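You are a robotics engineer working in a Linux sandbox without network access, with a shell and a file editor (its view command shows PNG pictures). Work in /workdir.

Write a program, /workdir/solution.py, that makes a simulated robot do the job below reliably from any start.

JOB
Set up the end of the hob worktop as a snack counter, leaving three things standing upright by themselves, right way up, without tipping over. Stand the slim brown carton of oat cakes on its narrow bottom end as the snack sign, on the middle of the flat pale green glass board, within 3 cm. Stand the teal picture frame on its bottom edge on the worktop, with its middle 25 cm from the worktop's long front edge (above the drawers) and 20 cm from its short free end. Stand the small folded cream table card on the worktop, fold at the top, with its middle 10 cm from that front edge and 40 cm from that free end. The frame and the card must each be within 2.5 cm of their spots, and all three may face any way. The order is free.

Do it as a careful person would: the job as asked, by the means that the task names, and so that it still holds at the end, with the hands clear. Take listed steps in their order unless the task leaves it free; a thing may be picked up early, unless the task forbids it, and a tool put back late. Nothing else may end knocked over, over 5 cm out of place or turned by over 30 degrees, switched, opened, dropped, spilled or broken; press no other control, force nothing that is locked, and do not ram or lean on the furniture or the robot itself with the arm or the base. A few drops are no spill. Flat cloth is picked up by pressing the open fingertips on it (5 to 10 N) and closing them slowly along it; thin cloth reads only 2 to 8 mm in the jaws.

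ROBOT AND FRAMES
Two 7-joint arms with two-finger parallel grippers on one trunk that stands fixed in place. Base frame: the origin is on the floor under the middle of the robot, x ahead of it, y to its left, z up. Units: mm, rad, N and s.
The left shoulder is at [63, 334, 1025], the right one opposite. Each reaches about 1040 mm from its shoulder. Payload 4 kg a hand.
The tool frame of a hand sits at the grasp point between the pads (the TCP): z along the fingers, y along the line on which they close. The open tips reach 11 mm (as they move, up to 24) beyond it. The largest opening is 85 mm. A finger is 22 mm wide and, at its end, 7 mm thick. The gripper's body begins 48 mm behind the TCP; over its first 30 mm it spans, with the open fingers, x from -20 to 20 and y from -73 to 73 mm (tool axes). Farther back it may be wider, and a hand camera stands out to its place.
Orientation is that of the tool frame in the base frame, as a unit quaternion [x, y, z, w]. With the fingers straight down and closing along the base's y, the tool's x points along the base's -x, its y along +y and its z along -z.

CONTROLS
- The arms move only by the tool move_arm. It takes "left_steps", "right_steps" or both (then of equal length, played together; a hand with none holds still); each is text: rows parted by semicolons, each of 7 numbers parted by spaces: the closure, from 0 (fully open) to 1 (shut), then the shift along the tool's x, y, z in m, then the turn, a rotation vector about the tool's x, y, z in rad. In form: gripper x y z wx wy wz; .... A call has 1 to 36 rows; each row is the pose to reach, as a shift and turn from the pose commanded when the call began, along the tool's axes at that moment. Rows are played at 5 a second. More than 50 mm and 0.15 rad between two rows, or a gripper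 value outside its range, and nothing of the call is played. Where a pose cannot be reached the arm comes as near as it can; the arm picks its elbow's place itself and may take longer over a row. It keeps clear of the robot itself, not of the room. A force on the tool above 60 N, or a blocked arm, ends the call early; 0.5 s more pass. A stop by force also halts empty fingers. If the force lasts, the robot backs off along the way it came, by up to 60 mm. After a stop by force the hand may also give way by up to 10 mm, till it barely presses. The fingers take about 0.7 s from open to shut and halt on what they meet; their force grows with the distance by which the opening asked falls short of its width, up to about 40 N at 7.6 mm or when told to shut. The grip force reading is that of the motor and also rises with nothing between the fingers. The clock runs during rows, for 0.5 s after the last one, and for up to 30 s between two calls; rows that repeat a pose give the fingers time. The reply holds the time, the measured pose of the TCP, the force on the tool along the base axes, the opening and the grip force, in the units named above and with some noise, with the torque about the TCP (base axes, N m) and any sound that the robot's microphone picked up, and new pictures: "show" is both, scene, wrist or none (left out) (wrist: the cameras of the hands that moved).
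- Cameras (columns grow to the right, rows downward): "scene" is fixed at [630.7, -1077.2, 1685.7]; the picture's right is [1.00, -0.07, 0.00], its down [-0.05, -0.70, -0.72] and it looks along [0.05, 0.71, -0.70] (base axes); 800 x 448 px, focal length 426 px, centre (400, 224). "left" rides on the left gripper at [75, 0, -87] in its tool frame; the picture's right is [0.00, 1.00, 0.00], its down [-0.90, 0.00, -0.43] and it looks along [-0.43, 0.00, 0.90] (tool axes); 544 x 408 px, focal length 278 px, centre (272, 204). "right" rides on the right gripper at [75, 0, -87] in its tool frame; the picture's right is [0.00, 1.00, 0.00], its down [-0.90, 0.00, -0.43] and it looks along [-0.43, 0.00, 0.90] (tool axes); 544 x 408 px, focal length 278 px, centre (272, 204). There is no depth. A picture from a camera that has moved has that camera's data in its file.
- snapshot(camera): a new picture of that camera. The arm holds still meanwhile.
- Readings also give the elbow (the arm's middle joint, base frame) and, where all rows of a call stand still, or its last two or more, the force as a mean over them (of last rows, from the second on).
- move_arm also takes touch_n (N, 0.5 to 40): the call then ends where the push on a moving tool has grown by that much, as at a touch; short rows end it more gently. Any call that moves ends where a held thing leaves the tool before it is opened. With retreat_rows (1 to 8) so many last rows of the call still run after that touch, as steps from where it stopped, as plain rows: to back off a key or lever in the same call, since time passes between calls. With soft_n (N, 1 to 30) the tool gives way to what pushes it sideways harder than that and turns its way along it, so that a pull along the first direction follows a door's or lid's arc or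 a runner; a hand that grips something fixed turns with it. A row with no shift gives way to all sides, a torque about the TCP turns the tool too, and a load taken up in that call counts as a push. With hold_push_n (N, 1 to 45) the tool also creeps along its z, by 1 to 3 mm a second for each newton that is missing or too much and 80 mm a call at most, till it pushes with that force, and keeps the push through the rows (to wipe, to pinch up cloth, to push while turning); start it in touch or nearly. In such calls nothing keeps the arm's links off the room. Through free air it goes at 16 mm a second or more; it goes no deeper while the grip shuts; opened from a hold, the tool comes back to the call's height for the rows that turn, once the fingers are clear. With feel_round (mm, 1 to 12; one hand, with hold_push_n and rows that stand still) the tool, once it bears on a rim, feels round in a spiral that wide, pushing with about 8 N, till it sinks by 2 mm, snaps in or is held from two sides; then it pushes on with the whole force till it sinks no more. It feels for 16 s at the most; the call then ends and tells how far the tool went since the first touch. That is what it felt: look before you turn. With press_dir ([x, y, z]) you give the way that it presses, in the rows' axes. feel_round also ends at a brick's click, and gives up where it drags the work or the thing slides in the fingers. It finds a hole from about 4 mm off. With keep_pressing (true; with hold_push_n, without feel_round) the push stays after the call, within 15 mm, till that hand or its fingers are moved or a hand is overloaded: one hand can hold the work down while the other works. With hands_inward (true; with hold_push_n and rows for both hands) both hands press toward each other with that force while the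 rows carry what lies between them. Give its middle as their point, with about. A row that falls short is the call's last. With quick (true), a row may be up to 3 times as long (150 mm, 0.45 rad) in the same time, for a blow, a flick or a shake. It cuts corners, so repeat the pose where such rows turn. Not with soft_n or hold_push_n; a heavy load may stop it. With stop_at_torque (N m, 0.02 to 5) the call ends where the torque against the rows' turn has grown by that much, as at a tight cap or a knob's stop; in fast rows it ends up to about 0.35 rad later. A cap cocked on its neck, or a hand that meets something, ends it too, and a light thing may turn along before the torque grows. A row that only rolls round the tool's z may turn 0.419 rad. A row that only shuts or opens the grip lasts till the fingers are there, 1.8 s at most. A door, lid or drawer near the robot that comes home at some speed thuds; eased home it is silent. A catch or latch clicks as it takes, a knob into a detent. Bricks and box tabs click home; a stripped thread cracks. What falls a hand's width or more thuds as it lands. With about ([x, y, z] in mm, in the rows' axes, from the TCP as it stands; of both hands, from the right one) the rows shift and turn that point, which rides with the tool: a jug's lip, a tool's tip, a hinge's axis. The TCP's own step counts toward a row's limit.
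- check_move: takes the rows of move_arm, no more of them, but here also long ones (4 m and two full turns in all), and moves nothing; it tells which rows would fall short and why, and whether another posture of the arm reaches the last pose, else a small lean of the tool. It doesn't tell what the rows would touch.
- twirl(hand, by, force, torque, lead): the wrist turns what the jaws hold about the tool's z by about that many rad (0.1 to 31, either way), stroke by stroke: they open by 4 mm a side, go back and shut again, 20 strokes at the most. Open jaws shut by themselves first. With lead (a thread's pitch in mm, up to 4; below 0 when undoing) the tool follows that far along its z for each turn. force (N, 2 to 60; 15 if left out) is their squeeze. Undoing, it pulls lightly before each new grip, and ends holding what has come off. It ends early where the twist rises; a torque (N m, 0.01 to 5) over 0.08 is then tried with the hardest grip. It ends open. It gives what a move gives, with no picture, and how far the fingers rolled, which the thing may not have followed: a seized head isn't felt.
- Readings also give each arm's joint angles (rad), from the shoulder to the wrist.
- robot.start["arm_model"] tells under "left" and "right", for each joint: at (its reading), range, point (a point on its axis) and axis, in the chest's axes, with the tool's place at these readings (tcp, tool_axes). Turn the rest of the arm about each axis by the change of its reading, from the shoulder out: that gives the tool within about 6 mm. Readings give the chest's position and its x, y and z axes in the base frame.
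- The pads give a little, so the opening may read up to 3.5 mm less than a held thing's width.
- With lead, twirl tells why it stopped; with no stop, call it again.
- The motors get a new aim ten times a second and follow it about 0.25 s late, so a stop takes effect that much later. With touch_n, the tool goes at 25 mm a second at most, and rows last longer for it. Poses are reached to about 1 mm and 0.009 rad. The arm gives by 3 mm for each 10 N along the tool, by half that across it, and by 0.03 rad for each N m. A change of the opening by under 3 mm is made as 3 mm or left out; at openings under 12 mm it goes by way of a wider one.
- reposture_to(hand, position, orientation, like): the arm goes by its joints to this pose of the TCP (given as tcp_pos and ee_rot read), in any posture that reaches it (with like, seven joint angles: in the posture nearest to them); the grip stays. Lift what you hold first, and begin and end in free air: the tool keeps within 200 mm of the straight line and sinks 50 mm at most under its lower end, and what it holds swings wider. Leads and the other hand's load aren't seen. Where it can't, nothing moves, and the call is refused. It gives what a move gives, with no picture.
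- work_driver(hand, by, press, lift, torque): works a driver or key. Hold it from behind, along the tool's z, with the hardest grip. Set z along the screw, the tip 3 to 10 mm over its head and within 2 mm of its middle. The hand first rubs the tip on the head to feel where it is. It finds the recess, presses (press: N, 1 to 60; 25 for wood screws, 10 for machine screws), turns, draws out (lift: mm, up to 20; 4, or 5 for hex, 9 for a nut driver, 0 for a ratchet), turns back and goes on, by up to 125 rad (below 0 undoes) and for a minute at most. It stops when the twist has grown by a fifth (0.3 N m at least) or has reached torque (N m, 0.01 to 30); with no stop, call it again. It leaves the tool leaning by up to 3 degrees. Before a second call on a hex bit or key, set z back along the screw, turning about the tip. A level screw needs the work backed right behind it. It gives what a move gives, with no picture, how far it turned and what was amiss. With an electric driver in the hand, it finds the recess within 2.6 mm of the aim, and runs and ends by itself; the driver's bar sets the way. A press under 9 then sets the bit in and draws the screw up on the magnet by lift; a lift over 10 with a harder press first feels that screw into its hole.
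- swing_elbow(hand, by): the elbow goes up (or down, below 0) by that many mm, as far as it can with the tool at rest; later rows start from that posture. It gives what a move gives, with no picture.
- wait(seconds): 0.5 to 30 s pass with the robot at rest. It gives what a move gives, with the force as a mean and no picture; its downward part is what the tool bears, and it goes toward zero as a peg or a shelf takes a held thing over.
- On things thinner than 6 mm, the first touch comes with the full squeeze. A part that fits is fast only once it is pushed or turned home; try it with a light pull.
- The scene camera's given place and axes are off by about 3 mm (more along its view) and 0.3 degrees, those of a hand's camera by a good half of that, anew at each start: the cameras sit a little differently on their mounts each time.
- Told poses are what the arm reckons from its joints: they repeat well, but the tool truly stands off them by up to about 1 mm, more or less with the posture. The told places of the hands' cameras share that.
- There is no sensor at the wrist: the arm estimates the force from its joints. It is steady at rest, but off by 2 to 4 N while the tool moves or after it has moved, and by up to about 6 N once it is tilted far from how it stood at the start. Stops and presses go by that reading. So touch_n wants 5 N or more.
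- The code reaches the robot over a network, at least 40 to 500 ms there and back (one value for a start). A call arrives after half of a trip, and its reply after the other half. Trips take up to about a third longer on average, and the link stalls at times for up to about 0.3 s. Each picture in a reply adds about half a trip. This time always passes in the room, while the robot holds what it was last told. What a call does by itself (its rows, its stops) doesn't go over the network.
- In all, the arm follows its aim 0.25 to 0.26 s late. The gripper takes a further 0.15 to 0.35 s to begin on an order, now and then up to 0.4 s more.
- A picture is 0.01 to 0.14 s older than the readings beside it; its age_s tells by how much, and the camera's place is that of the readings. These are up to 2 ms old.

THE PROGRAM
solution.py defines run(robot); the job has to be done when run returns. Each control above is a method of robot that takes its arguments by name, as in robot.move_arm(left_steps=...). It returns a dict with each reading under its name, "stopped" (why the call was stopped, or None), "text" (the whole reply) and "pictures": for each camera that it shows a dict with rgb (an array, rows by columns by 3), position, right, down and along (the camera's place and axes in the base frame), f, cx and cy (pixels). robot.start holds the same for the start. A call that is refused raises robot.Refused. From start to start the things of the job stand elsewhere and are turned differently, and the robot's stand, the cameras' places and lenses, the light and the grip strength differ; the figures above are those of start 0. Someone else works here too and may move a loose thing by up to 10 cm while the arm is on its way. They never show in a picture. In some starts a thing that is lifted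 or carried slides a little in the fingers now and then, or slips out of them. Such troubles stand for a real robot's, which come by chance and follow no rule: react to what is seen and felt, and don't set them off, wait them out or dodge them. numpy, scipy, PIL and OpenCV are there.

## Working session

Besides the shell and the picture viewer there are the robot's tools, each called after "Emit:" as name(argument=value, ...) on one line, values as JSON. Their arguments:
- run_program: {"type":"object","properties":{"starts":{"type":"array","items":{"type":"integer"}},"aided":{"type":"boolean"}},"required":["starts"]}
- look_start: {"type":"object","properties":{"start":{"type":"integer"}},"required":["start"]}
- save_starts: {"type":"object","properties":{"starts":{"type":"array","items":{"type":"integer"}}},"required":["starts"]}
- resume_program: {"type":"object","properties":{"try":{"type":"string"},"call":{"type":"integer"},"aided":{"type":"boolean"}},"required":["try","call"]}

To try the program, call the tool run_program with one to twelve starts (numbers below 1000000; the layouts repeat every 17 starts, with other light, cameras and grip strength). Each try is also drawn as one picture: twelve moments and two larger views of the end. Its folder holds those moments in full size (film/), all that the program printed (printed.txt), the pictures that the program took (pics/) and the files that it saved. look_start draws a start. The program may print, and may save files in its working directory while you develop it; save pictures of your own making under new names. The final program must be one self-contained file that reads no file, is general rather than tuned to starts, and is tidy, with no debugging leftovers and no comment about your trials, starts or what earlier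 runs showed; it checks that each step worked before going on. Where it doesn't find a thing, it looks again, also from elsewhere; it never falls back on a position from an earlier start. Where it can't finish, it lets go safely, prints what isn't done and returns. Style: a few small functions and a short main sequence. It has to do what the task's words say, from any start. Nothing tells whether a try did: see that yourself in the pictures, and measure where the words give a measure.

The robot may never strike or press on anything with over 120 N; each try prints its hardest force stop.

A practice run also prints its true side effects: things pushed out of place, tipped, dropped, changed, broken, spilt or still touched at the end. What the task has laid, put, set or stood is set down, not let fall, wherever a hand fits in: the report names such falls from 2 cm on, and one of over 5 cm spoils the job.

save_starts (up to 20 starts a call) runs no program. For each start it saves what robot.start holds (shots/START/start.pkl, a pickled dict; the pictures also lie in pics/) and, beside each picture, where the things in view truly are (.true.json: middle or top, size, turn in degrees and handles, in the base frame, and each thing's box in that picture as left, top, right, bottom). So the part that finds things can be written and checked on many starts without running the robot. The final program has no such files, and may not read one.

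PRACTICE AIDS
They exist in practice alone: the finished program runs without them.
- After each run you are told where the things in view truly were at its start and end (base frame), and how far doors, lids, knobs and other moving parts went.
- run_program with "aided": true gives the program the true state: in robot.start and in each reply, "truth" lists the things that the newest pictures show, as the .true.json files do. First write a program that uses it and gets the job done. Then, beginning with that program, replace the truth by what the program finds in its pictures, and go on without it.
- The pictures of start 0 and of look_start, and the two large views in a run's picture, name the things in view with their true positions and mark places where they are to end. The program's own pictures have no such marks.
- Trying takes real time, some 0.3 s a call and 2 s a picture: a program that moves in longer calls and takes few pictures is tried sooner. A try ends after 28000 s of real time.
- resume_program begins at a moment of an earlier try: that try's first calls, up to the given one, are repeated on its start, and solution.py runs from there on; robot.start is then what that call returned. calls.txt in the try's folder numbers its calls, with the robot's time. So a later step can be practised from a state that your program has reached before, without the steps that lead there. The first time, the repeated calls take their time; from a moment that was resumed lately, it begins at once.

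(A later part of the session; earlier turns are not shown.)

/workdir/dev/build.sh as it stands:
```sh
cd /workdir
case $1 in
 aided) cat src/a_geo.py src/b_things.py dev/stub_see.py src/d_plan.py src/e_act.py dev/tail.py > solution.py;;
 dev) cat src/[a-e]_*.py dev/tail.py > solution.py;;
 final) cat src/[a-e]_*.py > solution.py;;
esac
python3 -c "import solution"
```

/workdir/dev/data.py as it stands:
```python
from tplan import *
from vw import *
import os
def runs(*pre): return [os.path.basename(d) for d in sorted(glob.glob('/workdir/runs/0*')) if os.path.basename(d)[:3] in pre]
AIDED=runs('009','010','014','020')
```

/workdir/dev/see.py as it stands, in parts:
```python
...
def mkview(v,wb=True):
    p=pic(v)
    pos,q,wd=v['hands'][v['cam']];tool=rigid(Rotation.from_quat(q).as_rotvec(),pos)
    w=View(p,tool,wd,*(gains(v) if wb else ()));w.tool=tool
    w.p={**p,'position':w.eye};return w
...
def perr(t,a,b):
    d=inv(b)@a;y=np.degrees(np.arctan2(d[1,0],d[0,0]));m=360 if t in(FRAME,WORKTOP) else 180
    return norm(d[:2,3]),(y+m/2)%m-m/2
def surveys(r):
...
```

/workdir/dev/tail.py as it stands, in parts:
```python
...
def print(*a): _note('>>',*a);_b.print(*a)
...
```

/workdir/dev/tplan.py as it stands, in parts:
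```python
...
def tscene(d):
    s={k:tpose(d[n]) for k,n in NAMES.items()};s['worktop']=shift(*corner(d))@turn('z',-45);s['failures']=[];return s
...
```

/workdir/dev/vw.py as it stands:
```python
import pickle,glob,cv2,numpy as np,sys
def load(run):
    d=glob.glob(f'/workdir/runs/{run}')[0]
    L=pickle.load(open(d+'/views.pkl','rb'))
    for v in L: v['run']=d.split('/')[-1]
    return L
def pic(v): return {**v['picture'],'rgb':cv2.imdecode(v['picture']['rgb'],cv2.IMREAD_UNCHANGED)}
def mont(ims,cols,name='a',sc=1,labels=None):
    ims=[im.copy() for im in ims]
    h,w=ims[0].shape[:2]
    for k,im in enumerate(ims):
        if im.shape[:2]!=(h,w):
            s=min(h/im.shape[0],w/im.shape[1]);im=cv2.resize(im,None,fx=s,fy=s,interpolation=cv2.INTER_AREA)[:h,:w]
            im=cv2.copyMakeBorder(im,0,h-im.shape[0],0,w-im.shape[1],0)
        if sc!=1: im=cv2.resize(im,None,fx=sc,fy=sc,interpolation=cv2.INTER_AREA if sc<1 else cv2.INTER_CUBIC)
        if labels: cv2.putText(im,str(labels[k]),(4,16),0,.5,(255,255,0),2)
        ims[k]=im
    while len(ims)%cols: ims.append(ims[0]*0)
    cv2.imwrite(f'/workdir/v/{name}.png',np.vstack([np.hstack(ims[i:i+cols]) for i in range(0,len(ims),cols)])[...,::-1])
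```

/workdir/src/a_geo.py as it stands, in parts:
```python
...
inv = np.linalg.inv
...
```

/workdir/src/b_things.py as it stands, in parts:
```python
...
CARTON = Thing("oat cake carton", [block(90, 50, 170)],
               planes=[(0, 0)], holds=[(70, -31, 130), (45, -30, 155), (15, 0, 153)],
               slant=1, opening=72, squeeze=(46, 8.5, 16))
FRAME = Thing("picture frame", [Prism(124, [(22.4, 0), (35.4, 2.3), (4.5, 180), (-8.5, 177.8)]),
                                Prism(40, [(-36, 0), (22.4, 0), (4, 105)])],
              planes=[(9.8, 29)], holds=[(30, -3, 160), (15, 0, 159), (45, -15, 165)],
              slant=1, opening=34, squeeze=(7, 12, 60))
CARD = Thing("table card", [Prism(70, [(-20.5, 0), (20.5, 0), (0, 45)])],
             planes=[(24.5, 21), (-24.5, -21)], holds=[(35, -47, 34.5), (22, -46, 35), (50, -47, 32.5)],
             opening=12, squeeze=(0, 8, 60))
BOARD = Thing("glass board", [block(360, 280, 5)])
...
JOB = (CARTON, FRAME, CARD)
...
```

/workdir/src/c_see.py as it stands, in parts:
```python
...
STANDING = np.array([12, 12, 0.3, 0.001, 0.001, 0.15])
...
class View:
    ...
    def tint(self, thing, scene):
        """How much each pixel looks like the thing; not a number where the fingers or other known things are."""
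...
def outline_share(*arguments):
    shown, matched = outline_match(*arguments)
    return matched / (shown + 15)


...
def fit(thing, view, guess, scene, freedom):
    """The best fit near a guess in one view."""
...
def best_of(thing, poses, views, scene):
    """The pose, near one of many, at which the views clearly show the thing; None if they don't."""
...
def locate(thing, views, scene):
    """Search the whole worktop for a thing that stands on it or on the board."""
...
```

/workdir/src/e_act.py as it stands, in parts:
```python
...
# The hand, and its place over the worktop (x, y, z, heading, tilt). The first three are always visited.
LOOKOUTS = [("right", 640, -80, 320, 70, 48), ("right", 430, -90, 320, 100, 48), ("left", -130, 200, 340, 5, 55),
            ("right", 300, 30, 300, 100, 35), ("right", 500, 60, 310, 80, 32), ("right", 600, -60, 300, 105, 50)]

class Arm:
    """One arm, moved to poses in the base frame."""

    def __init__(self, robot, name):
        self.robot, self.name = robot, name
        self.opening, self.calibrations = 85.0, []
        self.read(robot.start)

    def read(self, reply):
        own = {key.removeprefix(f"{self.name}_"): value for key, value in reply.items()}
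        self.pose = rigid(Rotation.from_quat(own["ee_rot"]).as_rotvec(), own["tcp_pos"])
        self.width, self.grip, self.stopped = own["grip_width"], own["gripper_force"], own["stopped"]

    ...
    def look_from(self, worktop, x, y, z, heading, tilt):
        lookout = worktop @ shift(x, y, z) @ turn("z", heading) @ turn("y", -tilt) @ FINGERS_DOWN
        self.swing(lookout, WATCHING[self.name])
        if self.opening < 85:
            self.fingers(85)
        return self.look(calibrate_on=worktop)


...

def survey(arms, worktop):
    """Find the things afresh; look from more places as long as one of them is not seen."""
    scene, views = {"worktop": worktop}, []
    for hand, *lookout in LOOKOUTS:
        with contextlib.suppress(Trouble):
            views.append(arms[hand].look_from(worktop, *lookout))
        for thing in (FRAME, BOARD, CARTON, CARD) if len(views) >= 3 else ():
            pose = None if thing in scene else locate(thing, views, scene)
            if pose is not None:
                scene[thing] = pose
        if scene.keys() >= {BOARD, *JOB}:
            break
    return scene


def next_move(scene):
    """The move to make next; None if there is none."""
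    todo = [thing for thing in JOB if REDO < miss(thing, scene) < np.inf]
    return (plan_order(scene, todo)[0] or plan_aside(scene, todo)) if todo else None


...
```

View /workdir/v/a.png

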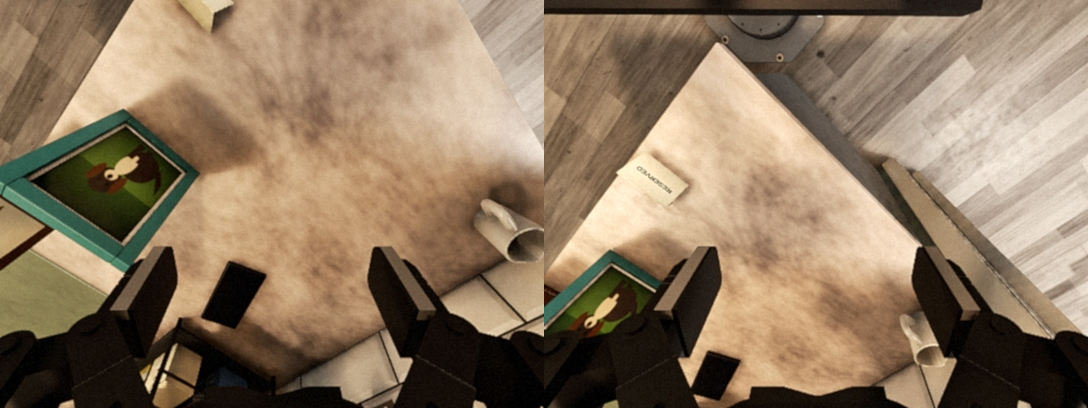

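Emit:
run_program(starts=[2033,2011,1025,11,1014,2034,2035,2036,2037,2038,2039,2040], aided=true)

```text
start 2033: the program ran to its end; ended at 209 s after 145 calls; force stops 0; side effects: none; picture: runs/032_start2033/film.png
truly, at the start (base frame, mm): oat cakes box middle [782.0, -167.0, 995.0], turned -135.0 degrees; glass worktop saver middle [937.0, -392.0, 912.0], turned -135.0 degrees; photo frame middle [629.0, -79.0, 1000.0], turned -135.0 degrees; hob worktop end top [601.0, 85.0, 910.0], turned -45.0 degrees; table card middle [500.0, -57.0, 933.0], turned -135.0 degrees
truly, at the end (base frame, mm): oat cakes box middle [935.0, -392.0, 1000.0], turned -155.0 degrees; glass worktop saver middle [937.0, -392.0, 912.0], turned -135.0 degrees; photo frame middle [543.0, 117.0, 1000.0], turned -135.0 degrees; hob worktop end top [601.0, 85.0, 910.0], turned -45.0 degrees; table card middle [577.0, -133.0, 933.0], turned -137.0 degrees
truly, parts that move: kettle switch turns from 0 (shut) to 14 (open) degrees: 0 at the start, 0 to 0 on the way, 0 at the end; milk frother start button slides from 0 (shut) to 4 (open) mm: -0 at the start, -0 to -0 on the way, -0 at the end; end unit top drawer slides from 0 (shut) to 492 (open) mm: 0 at the start, 0 to 0 on the way, 0 at the end

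start 2011: the program ran to its end; ended at 307 s after 239 calls; force stops 0; side effects: none; picture: runs/032_start2011/film.png
truly, at the start (base frame, mm): oat cakes box middle [829.0, -175.0, 995.0], turned -135.0 degrees; glass worktop saver middle [961.0, -443.0, 912.0], turned 42.0 degrees; photo frame middle [666.0, -168.0, 1000.0], turned -135.0 degrees; hob worktop end top [601.0, 85.0, 910.0], turned -45.0 degrees; table card middle [390.0, 125.0, 933.0], turned -135.0 degrees; cocoa jug middle [657.0, 374.0, 945.0], turned -135.0 degrees; mobile phone middle [834.0, -14.0, 914.0], turned -115.0 degrees
truly, at the end (base frame, mm): oat cakes box middle [959.0, -443.0, 1000.0], turned -156.0 degrees; glass worktop saver middle [961.0, -443.0, 912.0], turned 42.0 degrees; photo frame middle [543.0, 117.0, 1000.0], turned -134.0 degrees; hob worktop end top [601.0, 85.0, 910.0], turned -45.0 degrees; table card middle [576.0, -130.0, 933.0], turned -135.0 degrees; mobile phone middle [834.0, -14.0, 914.0], turned -115.0 degrees; frother jug middle [1012.0, -69.0, 1210.0], turned -175.0 degrees
truly, parts that move: kettle switch turns from 0 (shut) to 14 (open) degrees: 0 at the start, 0 to 0 on the way, 0 at the end; milk frother start button slides from 0 (shut) to 4 (open) mm: -0 at the start, -0 to -0 on the way, -0 at the end; end unit top drawer slides from 0 (shut) to 492 (open) mm: 0 at the start, 0 to 0 on the way, 0 at the end
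Looking again: the oat cake carton slid in the fingers or was held up.
Looking again: the picture frame slid in the fingers or was held up.
Not done: the oat cake carton was not seen standing on its spot.

start 1025: the program ran to its end; ended at 208 s after 172 calls; force stops 0; side effects: none; picture: runs/032_start1025/film.png
truly, at the start (base frame, mm): oat cakes box middle [829.0, -175.0, 995.0], turned -135.0 degrees; glass worktop saver middle [961.0, -443.0, 912.0], turned 42.0 degrees; photo frame middle [666.0, -168.0, 1000.0], turned -135.0 degrees; hob worktop end top [601.0, 85.0, 910.0], turned -45.0 degrees; table card middle [390.0, 124.0, 933.0], turned -135.0 degrees; cocoa jug middle [657.0, 374.0, 945.0], turned -135.0 degrees
truly, at the end (base frame, mm): oat cakes box middle [959.0, -444.0, 1000.0], turned -155.0 degrees; glass worktop saver middle [961.0, -443.0, 912.0], turned 42.0 degrees; photo frame middle [543.0, 121.0, 1000.0], turned -135.0 degrees; hob worktop end top [601.0, 85.0, 910.0], turned -45.0 degrees; table card middle [579.0, -126.0, 933.0], turned -135.0 degrees
truly, parts that move: kettle switch turns from 0 (shut) to 14 (open) degrees: 0 at the start, 0 to 0 on the way, 0 at the end; milk frother start button slides from 0 (shut) to 4 (open) mm: -0 at the start, -0 to -0 on the way, -0 at the end; end unit top drawer slides from 0 (shut) to 492 (open) mm: 0 at the start, 0 to 0 on the way, 0 at the end

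start 11: the program ran to its end; ended at 227 s after 153 calls; force stops 0; side effects: none; picture: runs/032_start11/film.png
truly, at the start (base frame, mm): oat cakes box middle [746.0, -268.0, 995.0], turned -135.0 degrees; glass worktop saver middle [937.0, -392.0, 912.0], turned -135.0 degrees; photo frame middle [674.0, -122.0, 1000.0], turned -135.0 degrees; hob worktop end top [601.0, 85.0, 910.0], turned -45.0 degrees; table card middle [494.0, -28.0, 933.0], turned -135.0 degrees
truly, at the end (base frame, mm): oat cakes box middle [934.0, -394.0, 1000.0], turned -155.0 degrees; glass worktop saver middle [937.0, -392.0, 912.0], turned -135.0 degrees; photo frame middle [542.0, 119.0, 1000.0], turned -134.0 degrees; hob worktop end top [601.0, 85.0, 910.0], turned -45.0 degrees; table card middle [579.0, -128.0, 933.0], turned -133.0 degrees
truly, parts that move: kettle switch turns from 0 (shut) to 14 (open) degrees: 0 at the start, 0 to 0 on the way, 0 at the end; milk frother start button slides from 0 (shut) to 4 (open) mm: -0 at the start, -0 to -0 on the way, -0 at the end; end unit top drawer slides from 0 (shut) to 492 (open) mm: 0 at the start, 0 to 0 on the way, 0 at the end

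start 1014: the program ran to its end; ended at 185 s after 150 calls; force stops 0; side effects: none; picture: runs/032_start1014/film.png
truly, at the start (base frame, mm): oat cakes box middle [746.0, -268.0, 995.0], turned -135.0 degrees; glass worktop saver middle [937.0, -392.0, 912.0], turned -135.0 degrees; photo frame middle [674.0, -122.0, 1000.0], turned -135.0 degrees; hob worktop end top [601.0, 85.0, 910.0], turned -45.0 degrees; table card middle [494.0, -28.0, 933.0], turned -135.0 degrees; cocoa jug middle [657.0, 374.0, 945.0], turned -135.0 degrees
truly, at the end (base frame, mm): oat cakes box middle [934.0, -392.0, 1000.0], turned -155.0 degrees; glass worktop saver middle [937.0, -392.0, 912.0], turned -135.0 degrees; photo frame middle [541.0, 117.0, 1000.0], turned -135.0 degrees; hob worktop end top [601.0, 85.0, 910.0], turned -45.0 degrees; table card middle [576.0, -131.0, 933.0], turned -134.0 degrees
truly, parts that move: kettle switch turns from 0 (shut) to 14 (open) degrees: 0 at the start, 0 to 0 on the way, 0 at the end; milk frother start button slides from 0 (shut) to 4 (open) mm: -0 at the start, -0 to -0 on the way, -0 at the end; end unit top drawer slides from 0 (shut) to 492 (open) mm: 0 at the start, 0 to 0 on the way, 0 at the end

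start 2034: the program ran to its end; ended at 187 s after 148 calls; force stops 0; side effects: none; picture: runs/032_start2034/film.png
truly, at the start (base frame, mm): oat cakes box middle [746.0, -268.0, 995.0], turned -135.0 degrees; glass worktop saver middle [937.0, -392.0, 912.0], turned -135.0 degrees; photo frame middle [674.0, -122.0, 1000.0], turned -135.0 degrees; hob worktop end top [601.0, 85.0, 910.0], turned -45.0 degrees; table card middle [494.0, -28.0, 933.0], turned -135.0 degrees; cocoa jug middle [657.0, 374.0, 945.0], turned -135.0 degrees
truly, at the end (base frame, mm): oat cakes box middle [937.0, -392.0, 1000.0], turned -155.0 degrees; glass worktop saver middle [937.0, -392.0, 912.0], turned -135.0 degrees; photo frame middle [543.0, 116.0, 1000.0], turned -135.0 degrees; hob worktop end top [601.0, 85.0, 910.0], turned -45.0 degrees; table card middle [577.0, -130.0, 933.0], turned -136.0 degrees
truly, parts that move: milk frother start button slides from 0 (shut) to 4 (open) mm: -0 at the start, -0 to -0 on the way, -0 at the end; kettle switch turns from 0 (shut) to 14 (open) degrees: 0 at the start, 0 to 0 on the way, 0 at the end; end unit top drawer slides from 0 (shut) to 492 (open) mm: 0 at the start, 0 to 0 on the way, 0 at the end

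start 2035: the program ran to its end; ended at 211 s after 173 calls; force stops 0; side effects: none; picture: runs/032_start2035/film.png
truly, at the start (base frame, mm): oat cakes box middle [735.0, -157.0, 995.0], turned -135.0 degrees; glass worktop saver middle [937.0, -392.0, 912.0], turned -135.0 degrees; photo frame middle [653.0, -101.0, 1000.0], turned -135.0 degrees; hob worktop end top [601.0, 85.0, 910.0], turned -45.0 degrees; table card middle [461.0, 201.0, 933.0], turned -135.0 degrees
truly, at the end (base frame, mm): oat cakes box middle [936.0, -391.0, 1000.0], turned -155.0 degrees; glass worktop saver middle [937.0, -392.0, 912.0], turned -135.0 degrees; photo frame middle [541.0, 119.0, 1000.0], turned -135.0 degrees; hob worktop end top [601.0, 85.0, 910.0], turned -45.0 degrees; table card middle [576.0, -129.0, 933.0], turned -156.0 degrees
truly, parts that move: milk frother start button slides from 0 (shut) to 4 (open) mm: -0 at the start, -0 to -0 on the way, -0 at the end; kettle switch turns from 0 (shut) to 14 (open) degrees: 0 at the start, 0 to 0 on the way, 0 at the end; end unit top drawer slides from 0 (shut) to 492 (open) mm: 0 at the start, 0 to 0 on the way, 0 at the end

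start 2036: the program ran to its end; ended at 288 s after 194 calls; force stops 0; side effects: none; picture: runs/032_start2036/film.png
truly, at the start (base frame, mm): oat cakes box middle [707.0, -216.0, 995.0], turned -135.0 degrees; glass worktop saver middle [906.0, -429.0, 912.0], turned 41.0 degrees; photo frame middle [665.0, -153.0, 1000.0], turned -135.0 degrees; hob worktop end top [601.0, 85.0, 910.0], turned -45.0 degrees; table card middle [544.0, -16.0, 933.0], turned -135.0 degrees
truly, at the end (base frame, mm): oat cakes box middle [905.0, -428.0, 1000.0], turned -151.0 degrees; glass worktop saver middle [906.0, -429.0, 912.0], turned 41.0 degrees; photo frame middle [541.0, 118.0, 1000.0], turned -135.0 degrees; hob worktop end top [601.0, 85.0, 910.0], turned -45.0 degrees; table card middle [574.0, -129.0, 933.0], turned -135.0 degrees
truly, parts that move: kettle switch turns from 0 (shut) to 14 (open) degrees: 0 at the start, 0 to 0 on the way, 0 at the end; milk frother start button slides from 0 (shut) to 4 (open) mm: -0 at the start, -0 to -0 on the way, -0 at the end; end unit top drawer slides from 0 (shut) to 492 (open) mm: 0 at the start, 0 to 0 on the way, 0 at the end
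Looking again: the oat cake carton slid in the fingers or was held up.

start 2037: the program ran to its end; ended at 194 s after 151 calls; force stops 0; side effects: none; picture: runs/032_start2037/film.png
truly, at the start (base frame, mm): oat cakes box middle [744.0, -269.0, 995.0], turned -135.0 degrees; glass worktop saver middle [972.0, -357.0, 912.0], turned -135.0 degrees; photo frame middle [709.0, -81.0, 1000.0], turned -135.0 degrees; hob worktop end top [636.0, 120.0, 910.0], turned -45.0 degrees; table card middle [497.0, -2.0, 933.0], turned -135.0 degrees; cocoa jug middle [692.0, 410.0, 945.0], turned -135.0 degrees
truly, at the end (base frame, mm): oat cakes box middle [970.0, -357.0, 1000.0], turned -155.0 degrees; glass worktop saver middle [972.0, -357.0, 912.0], turned -135.0 degrees; photo frame middle [574.0, 151.0, 1000.0], turned -135.0 degrees; hob worktop end top [636.0, 120.0, 910.0], turned -45.0 degrees; table card middle [610.0, -96.0, 933.0], turned -135.0 degrees
truly, parts that move: milk frother start button slides from 0 (shut) to 4 (open) mm: -0 at the start, -0 to -0 on the way, -0 at the end; kettle switch turns from 0 (shut) to 14 (open) degrees: 0 at the start, 0 to 0 on the way, 0 at the end; end unit top drawer slides from 0 (shut) to 492 (open) mm: 0 at the start, 0 to 0 on the way, 0 at the end

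start 2038: the program ran to its end; ended at 200 s after 159 calls; force stops 0; side effects: none; picture: runs/032_start2038/film.png
truly, at the start (base frame, mm): oat cakes box middle [811.0, -227.0, 995.0], turned -135.0 degrees; glass worktop saver middle [945.0, -467.0, 912.0], turned -131.0 degrees; photo frame middle [692.0, -147.0, 1000.0], turned -135.0 degrees; hob worktop end top [601.0, 85.0, 910.0], turned -45.0 degrees; table card middle [559.0, -24.0, 933.0], turned -135.0 degrees
truly, at the end (base frame, mm): oat cakes box middle [942.0, -466.0, 1000.0], turned -155.0 degrees; glass worktop saver middle [945.0, -467.0, 912.0], turned -131.0 degrees; photo frame middle [540.0, 117.0, 1000.0], turned -134.0 degrees; hob worktop end top [601.0, 85.0, 910.0], turned -45.0 degrees; table card middle [575.0, -130.0, 933.0], turned -136.0 degrees
truly, parts that move: kettle switch turns from 0 (shut) to 14 (open) degrees: 0 at the start, 0 to 0 on the way, 0 at the end; milk frother start button slides from 0 (shut) to 4 (open) mm: -0 at the start, -0 to -0 on the way, -0 at the end; end unit top drawer slides from 0 (shut) to 492 (open) mm: 0 at the start, 0 to 0 on the way, 0 at the end

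start 2039: the program ran to its end; ended at 243 s after 187 calls; force stops 0; side effects: none; picture: runs/032_start2039/film.png
truly, at the start (base frame, mm): oat cakes box middle [761.0, -35.0, 995.0], turned -135.0 degrees; glass worktop saver middle [928.0, -366.0, 912.0], turned -47.0 degrees; photo frame middle [616.0, 1.0, 1000.0], turned -135.0 degrees; hob worktop end top [636.0, 120.0, 910.0], turned -45.0 degrees; table card middle [507.0, 22.0, 933.0], turned -135.0 degrees
truly, at the end (base frame, mm): oat cakes box middle [924.0, -367.0, 1000.0], turned -155.0 degrees; glass worktop saver middle [928.0, -366.0, 912.0], turned -47.0 degrees; photo frame middle [573.0, 150.0, 1000.0], turned -135.0 degrees; hob worktop end top [636.0, 120.0, 910.0], turned -45.0 degrees; table card middle [607.0, -97.0, 933.0], turned -118.0 degrees
truly, parts that move: kettle switch turns from 0 (shut) to 14 (open) degrees: 0 at the start, 0 to 0 on the way, 0 at the end; milk frother start button slides from 0 (shut) to 4 (open) mm: -0 at the start, -0 to -0 on the way, -0 at the end; end unit top drawer slides from 0 (shut) to 492 (open) mm: 0 at the start, 0 to 0 on the way, 0 at the end
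Looking again: the table card slid in the fingers or was held up.

start 2040: the program ran to its end; ended at 206 s after 174 calls; force stops 0; side effects: none; picture: runs/032_start2040/film.png
truly, at the start (base frame, mm): oat cakes box middle [724.0, -158.0, 995.0], turned -135.0 degrees; glass worktop saver middle [909.0, -504.0, 912.0], turned 56.0 degrees; photo frame middle [542.0, -132.0, 1000.0], turned -135.0 degrees; hob worktop end top [601.0, 14.0, 910.0], turned -45.0 degrees; table card middle [482.0, 137.0, 933.0], turned -135.0 degrees
truly, at the end (base frame, mm): oat cakes box middle [907.0, -504.0, 1000.0], turned -155.0 degrees; glass worktop saver middle [909.0, -504.0, 912.0], turned 56.0 degrees; photo frame middle [543.0, 49.0, 1000.0], turned -135.0 degrees; hob worktop end top [601.0, 14.0, 910.0], turned -45.0 degrees; table card middle [579.0, -199.0, 933.0], turned -115.0 degrees
truly, parts that move: kettle switch turns from 0 (shut) to 14 (open) degrees: 0 at the start, 0 to 0 on the way, 0 at the end; milk frother start button slides from 0 (shut) to 4 (open) mm: -0 at the start, -0 to -0 on the way, -0 at the end; end unit top drawer slides from 0 (shut) to 492 (open) mm: 0 at the start, 0 to 0 on the way, 0 at the end
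```

```bash
cd /workdir; python3 dev/sum.py 032; cd dev; cat > t_x.py <<'P'
from see import *
from vw import mont
r='032_start2011';SS=surveys(r);S=SS[-1];print([len(s) for s in SS])
W=[mkview(v) for v in S];T=tscene(S[-1]['truth']);ims=[]
for t in (BOARD,CARTON):
    sc={k:u for k,u in T.items() if k is FRAME or k=='worktop' or (k is BOARD and t is CARTON)}
    print(t.name,[round(float(fit(t,w,T[t],sc,STANDING).quality),2) for w in W],[round(float(outline_share(t,T[t][None],w,w.tint(t,sc),4)[0]),2) for w in W])
    q=locate(t,W,sc);print(None if q is None else perr(t,q,T[t]),[(None if f[0] is None else (inv(T['worktop'])@f[0])[:2,3].round(),np.round(f[2],2)) for f in best_of.last])
for k in (0,1,5):
    w=W[k];ims+=[w.p['rgb']]+[np.uint8(np.clip(80+120*np.nan_to_num(w.tint(t,{})).repeat(3,2),0,255)) for t in (CARTON,BOARD)]
mont(ims,3,sc=.85)
P
python3 t_x.py
```

```text
11 END t=226 4/0 7/0 9/0 moves 3
1014 END t=184 3/0 5/0 5/0 moves 3
1025 END t=206 2/0 10/0 10/0 moves 3
2011 END t=306 2/0 7/0 5/0 moves 5
    30 t=48 carry box False [22.2  1.1] 9.7 (0, 0.0) >>
    114 t=148 carry frame False [17.1  1.6] 15.5 (1, 0.0) >>
    238 t=307 survey  arton [924. 168.] e=36.7 frame [202. 249.] e=0.9  card [398. 100.] e=1.7 board [889. 151.] e=4.3
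    >> Not done: the oat cake carton was not seen standing on its spot.
2033 END t=208 2/0 7/0 4/0 moves 3
2034 END t=186 0/0 6/0 6/0 moves 3
2035 END t=210 1/0 7/0 6/0 moves 3
2036 END t=286 1/0 6/0 5/0 moves 4
    23 t=49 approach box ('right', 0) room 4 legs 1 e 1.0
    49 t=74 carry box False [10.7  8. ] 8.6 (2, 13.0) >>
2037 END t=193 2/0 3/0 4/0 moves 3
2038 END t=199 3/0 5/0 5/0 moves 3
2039 END t=242 4/0 2/0 2/0 moves 4
    135 t=173 carry card False [11.9  3.8] 13.8 (8, 0.0)
      STOP 136 ['set_down', 'card'] stopped in row 4 : the force on the tool changed by as much as was asked; the commanded pose now l >>
    Q {'ccard': [0.62, 0.89, 0.89]}
2040 END t=205 2/0 9/0 9/0 moves 3
[3, 3, 3, 3, 3, 4]
glass board [0.91, 0.82, 0.1, 0.93] [0.91, 0.77, 0.0, 0.93]
(np.float64(3.8296943477837266), np.float64(0.2323398004770354)) [(array([889., 157.]), array([0.91, 0.82, 0.05, 0.93], dtype=float32)), (array([889., 157.]), array([0.91, 0.83, 0.  , 0.93])), (array([847., 119.]), array([0.82, 0.67, 0.  , 0.89])), (array([889., 157.]), array([0.91, 0.82, 0.03, 0.93], dtype=float32))]
oat cake carton [0.0, 0.0, 0.0, 0.74] [0.0, 0.0, 0.0, 0.09]
(np.float64(1.531901942852297), np.float64(0.03636308040383085)) [(array([920., 171.]), array([0.  , 0.  , 0.  , 0.65])), (array([892., 156.]), array([0.  , 0.  , 0.  , 0.73])), (array([910., 154.]), array([0.  , 0.  , 0.  , 0.53])), (array([907., 166.]), array([0.  , 0.  , 0.  , 0.67]))]Traceback (most recent call last):
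  File "/workdir/dev/t_x.py", line 10, in <module>
    w=W[k];ims+=[w.p['rgb']]+[np.uint8(np.clip(80+120*np.nan_to_num(w.tint(t,{})).repeat(3,2),0,255)) for t in (CARTON,BOARD)]
      ~^^^
IndexError: list index out of range
```

View /workdir/v/a.png

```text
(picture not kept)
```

```bash
cd /workdir/dev; sed -i 's/for k in (0,1,5)/for k in (0,1,3)/' t_x.py; python3 t_x.py >/dev/null; tail -8 ../runs/032_start2011/log.txt; tail -22 ../runs/032_start2011/calls.txt | cut -c1-220
```

```text
193 t=253 approach table card ('right', 0) room 15 legs 2 e 0.9
196 t=255 grip table card 0.0 1.2 16.2
225 t=273 carry table card True [1.3 0.2] 15.8 (1, 19.0)
228 t=277 set_down table card -1.0 (0, 0.0)
238 t=307 survey  arton [924. 168.] e=36.7 frame [202. 249.] e=0.9  card [398. 100.] e=1.7 board [889. 151.] e=4.3
>> Not done: the oat cake carton was not seen standing on its spot.
Q {('a', 'arton'): [0.82, 0.85, 0.87], ('c', 'arton'): [0.82, 0.83, 0.83], ('a', 'frame'): [0.92, 0.92, 0.93], ('c', 'frame'): [0.92, 0.93, 0.93], ('a', 'card'): [0.77, 0.83, 0.85], ('c', 'card'): [0.91, 0.91, 0.92]}
END t=306 2/0 7/0 5/0
217 268.1 s snapshot
218 269.4 s move_arm
219 269.4 s snapshot
220 270.6 s move_arm
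221 270.7 s snapshot
222 272.0 s move_arm
223 272.0 s snapshot
224 273.3 s move_arm
225 273.3 s snapshot
226 274.8 s move_arm
227 276.4 s move_arm
228 277.2 s move_arm
229 278.9 s move_arm
230 281.1 s move_arm
231 286.7 s reposture_to
232 288.5 s move_arm
233 288.5 s snapshot
234 288.9 s snapshot
235 291.4 s reposture_to
236 291.4 s snapshot
237 306.9 s reposture_to
238 307.0 s snapshot
```

View /workdir/v/a.png

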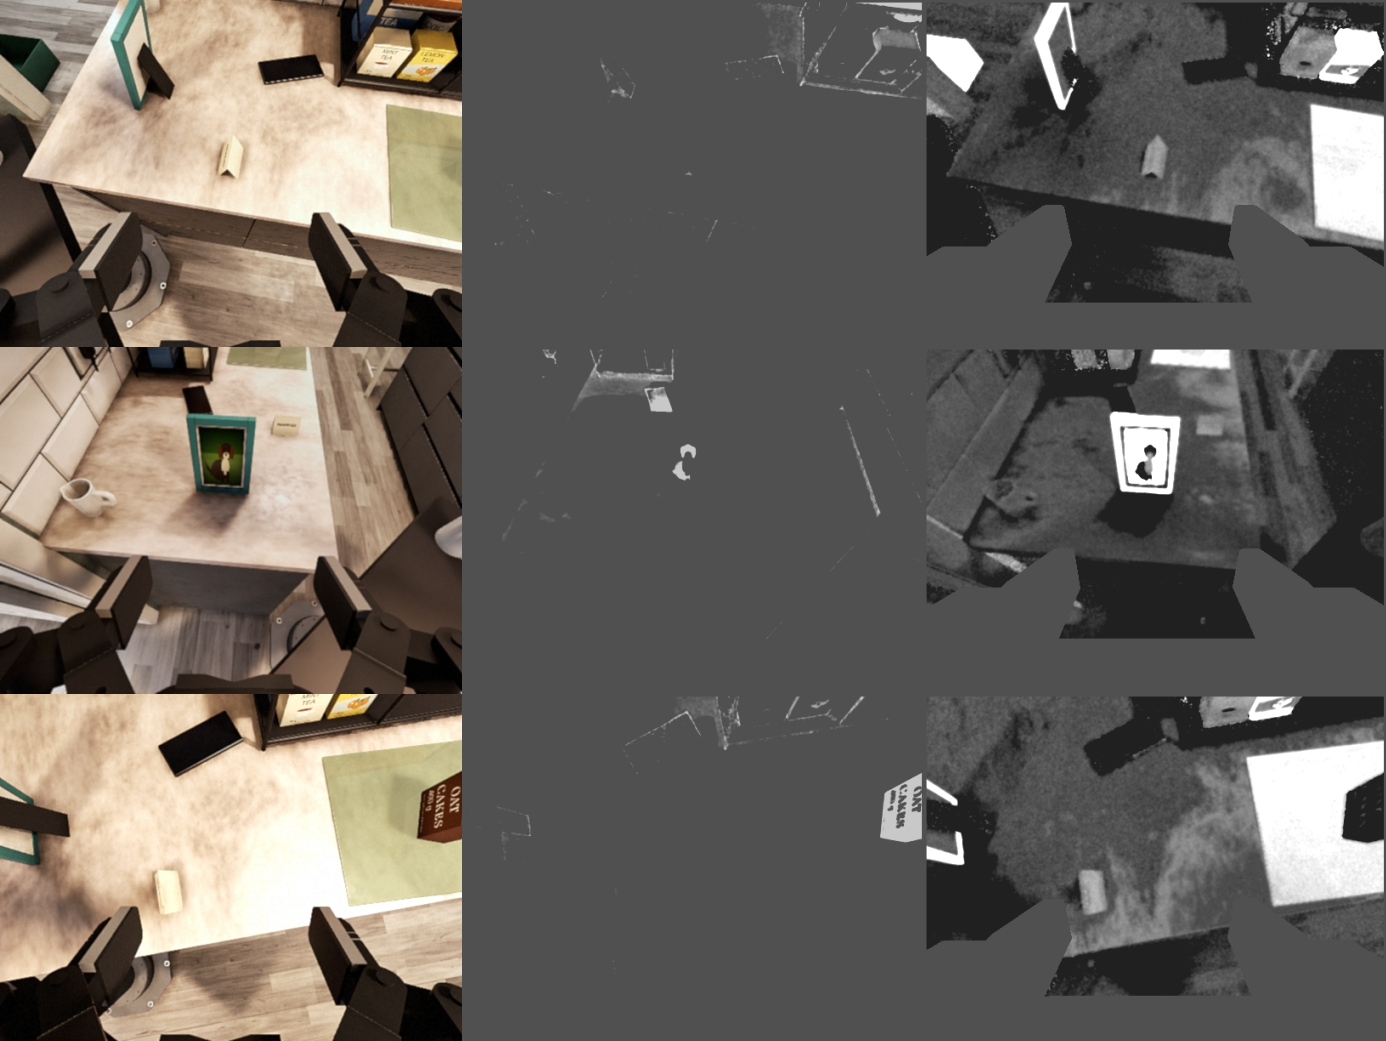

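```bash
cd /workdir; grep -B3 -A2 "refused" runs/02[4-9]*/log.txt runs/03*/log.txt | cut -c1-200; cd dev; cat > t_x.py <<'P'
from see import *
for r in runs('026','027','028','029','031','032'):
    for k,S in enumerate(surveys(r)):
        T=tscene(S[0]['truth']);p=[(v['cam'][0],*(inv(T['worktop'])@np.r_[v['hands'][v['cam']][0],1])[:2].round().astype(int).tolist()) for v in S]
        if len(S)!=3 or abs(p[0][1]-640)>15 or abs(p[1][1]-430)>15 or p[2][0]!='l': print(r,k,p)
P
python3 t_x.py
```

```text
runs/028_start2008/log.txt-313 t=372 carry oat cakes box True [1.2 0.2] 9.5 (1, 18.0)
runs/028_start2008/log.txt-314 t=375 set_down oat cakes box -0.8 (0, 0.0)
runs/028_start2008/log.txt-324 t=389 survey  arton [291.  89.] e=0.6 frame [198. 249.] e=2.2  card [400.  99.] e=0.5 board [840. 167.] e=3.5
runs/028_start2008/log.txt:>> Looking again: the right arm refused a move: it found no way there; nothing moved.
runs/028_start2008/log.txt-329 t=402 survey  arton [291.  89.] e=0.8 frame [198. 249.] e=2.1  card [400.  98.] e=1.2 board [840. 167.] e=3.5
runs/028_start2008/log.txt:>> Looking again: the right arm refused a move: it found no way there; nothing moved.
runs/028_start2008/log.txt-334 t=414 survey  arton [291.  89.] e=0.9 frame [198. 249.] e=2.1  card [400.  99.] e=1.0 board [840. 167.] e=3.4
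runs/028_start2008/log.txt:>> Looking again: the right arm refused a move: it found no way there; nothing moved.
runs/028_start2008/log.txt-339 t=427 survey  arton [291.  89.] e=0.9 frame [198. 249.] e=2.0  card [400.  99.] e=1.0 board [840. 167.] e=3.5
runs/028_start2008/log.txt->> Not done: the oat cake carton was not seen standing on its spot.
027_start1020 4 [('r', 639, -74), ('r', 428, -84), ('l', -133, 205), ('r', 298, 36)]
027_start1025 3 [('r', 641, -72), ('r', 431, -83), ('l', -131, 205), ('r', 300, 37), ('r', 500, 68), ('r', 601, -52)]
028_start2008 8 [('r', 639, -75), ('r', 428, -85), ('l', -132, 203), ('r', 639, -75), ('r', 429, -86), ('l', -132, 203), ('r', 639, -75), ('r', 428, -86), ('l', -132, 203), ('r', 639, -75), ('r', 429, -86), ('l', -132, 203)]
031_start2033 0 [('r', 641, -75), ('r', 431, -84), ('l', -129, 205), ('r', 301, 36)]
031_start2033 2 [('r', 641, -74), ('r', 431, -85), ('l', -129, 205), ('r', 301, 36), ('r', 501, 66)]
031_start2033 8 [('r', 641, -74), ('r', 431, -85), ('l', -129, 205), ('r', 301, 36), ('r', 501, 66), ('r', 601, -54)]
032_start2011 5 [('r', 429, -84), ('l', -130, 207), ('r', 299, 36), ('r', 500, 66)]
```

```bash
cd /workdir; python3 - <<'P'
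s=open('src/e_act.py').read()
old=s[s.index('def survey(arms, worktop):'):s.index('def next_move(scene):')]
new='''def survey(arms, worktop):
    """Find the things afresh; look from more places as long as one of them is not seen."""
    scene, views = {"worktop": worktop}, {}
    for hand, lookout in LOOKOUTS[:3] + LOOKOUTS:    # a refused way may be open from the next posture
        if lookout in views:
            continue
        with contextlib.suppress(Trouble):
            views[lookout] = arms[hand].look_from(worktop, *lookout)
        for thing in (FRAME, BOARD, CARTON, CARD) if len(views) >= 3 else ():
            pose = None if thing in scene else locate(thing, views.values(), scene)
            if pose is not None:
                scene[thing] = pose
        if scene.keys() >= {BOARD, *JOB}:
            break
    return scene


'''
s=s.replace(old,new)
old=s[s.index('LOOKOUTS = ['):s.index('class Arm:')]
new='''LOOKOUTS = [("right", (640, -80, 320, 70, 48)), ("right", (430, -90, 320, 100, 48)),
            ("left", (-130, 200, 340, 5, 55)), ("right", (300, 30, 300, 100, 35)),
            ("right", (500, 60, 310, 80, 32)), ("right", (600, -60, 300, 105, 50))]


'''
s=s.replace(old,new)
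open('src/e_act.py','w').write(s)
P
sh dev/build.sh dev; awk 'length>120' src/*.py; grep -n "226\|227\|228\|229\|230" runs/032_start2011/calls.txt
```

```text
226:226 274.8 s move_arm
227:227 276.4 s move_arm
228:228 277.2 s move_arm
229:229 278.9 s move_arm
230:230 281.1 s move_arm
```

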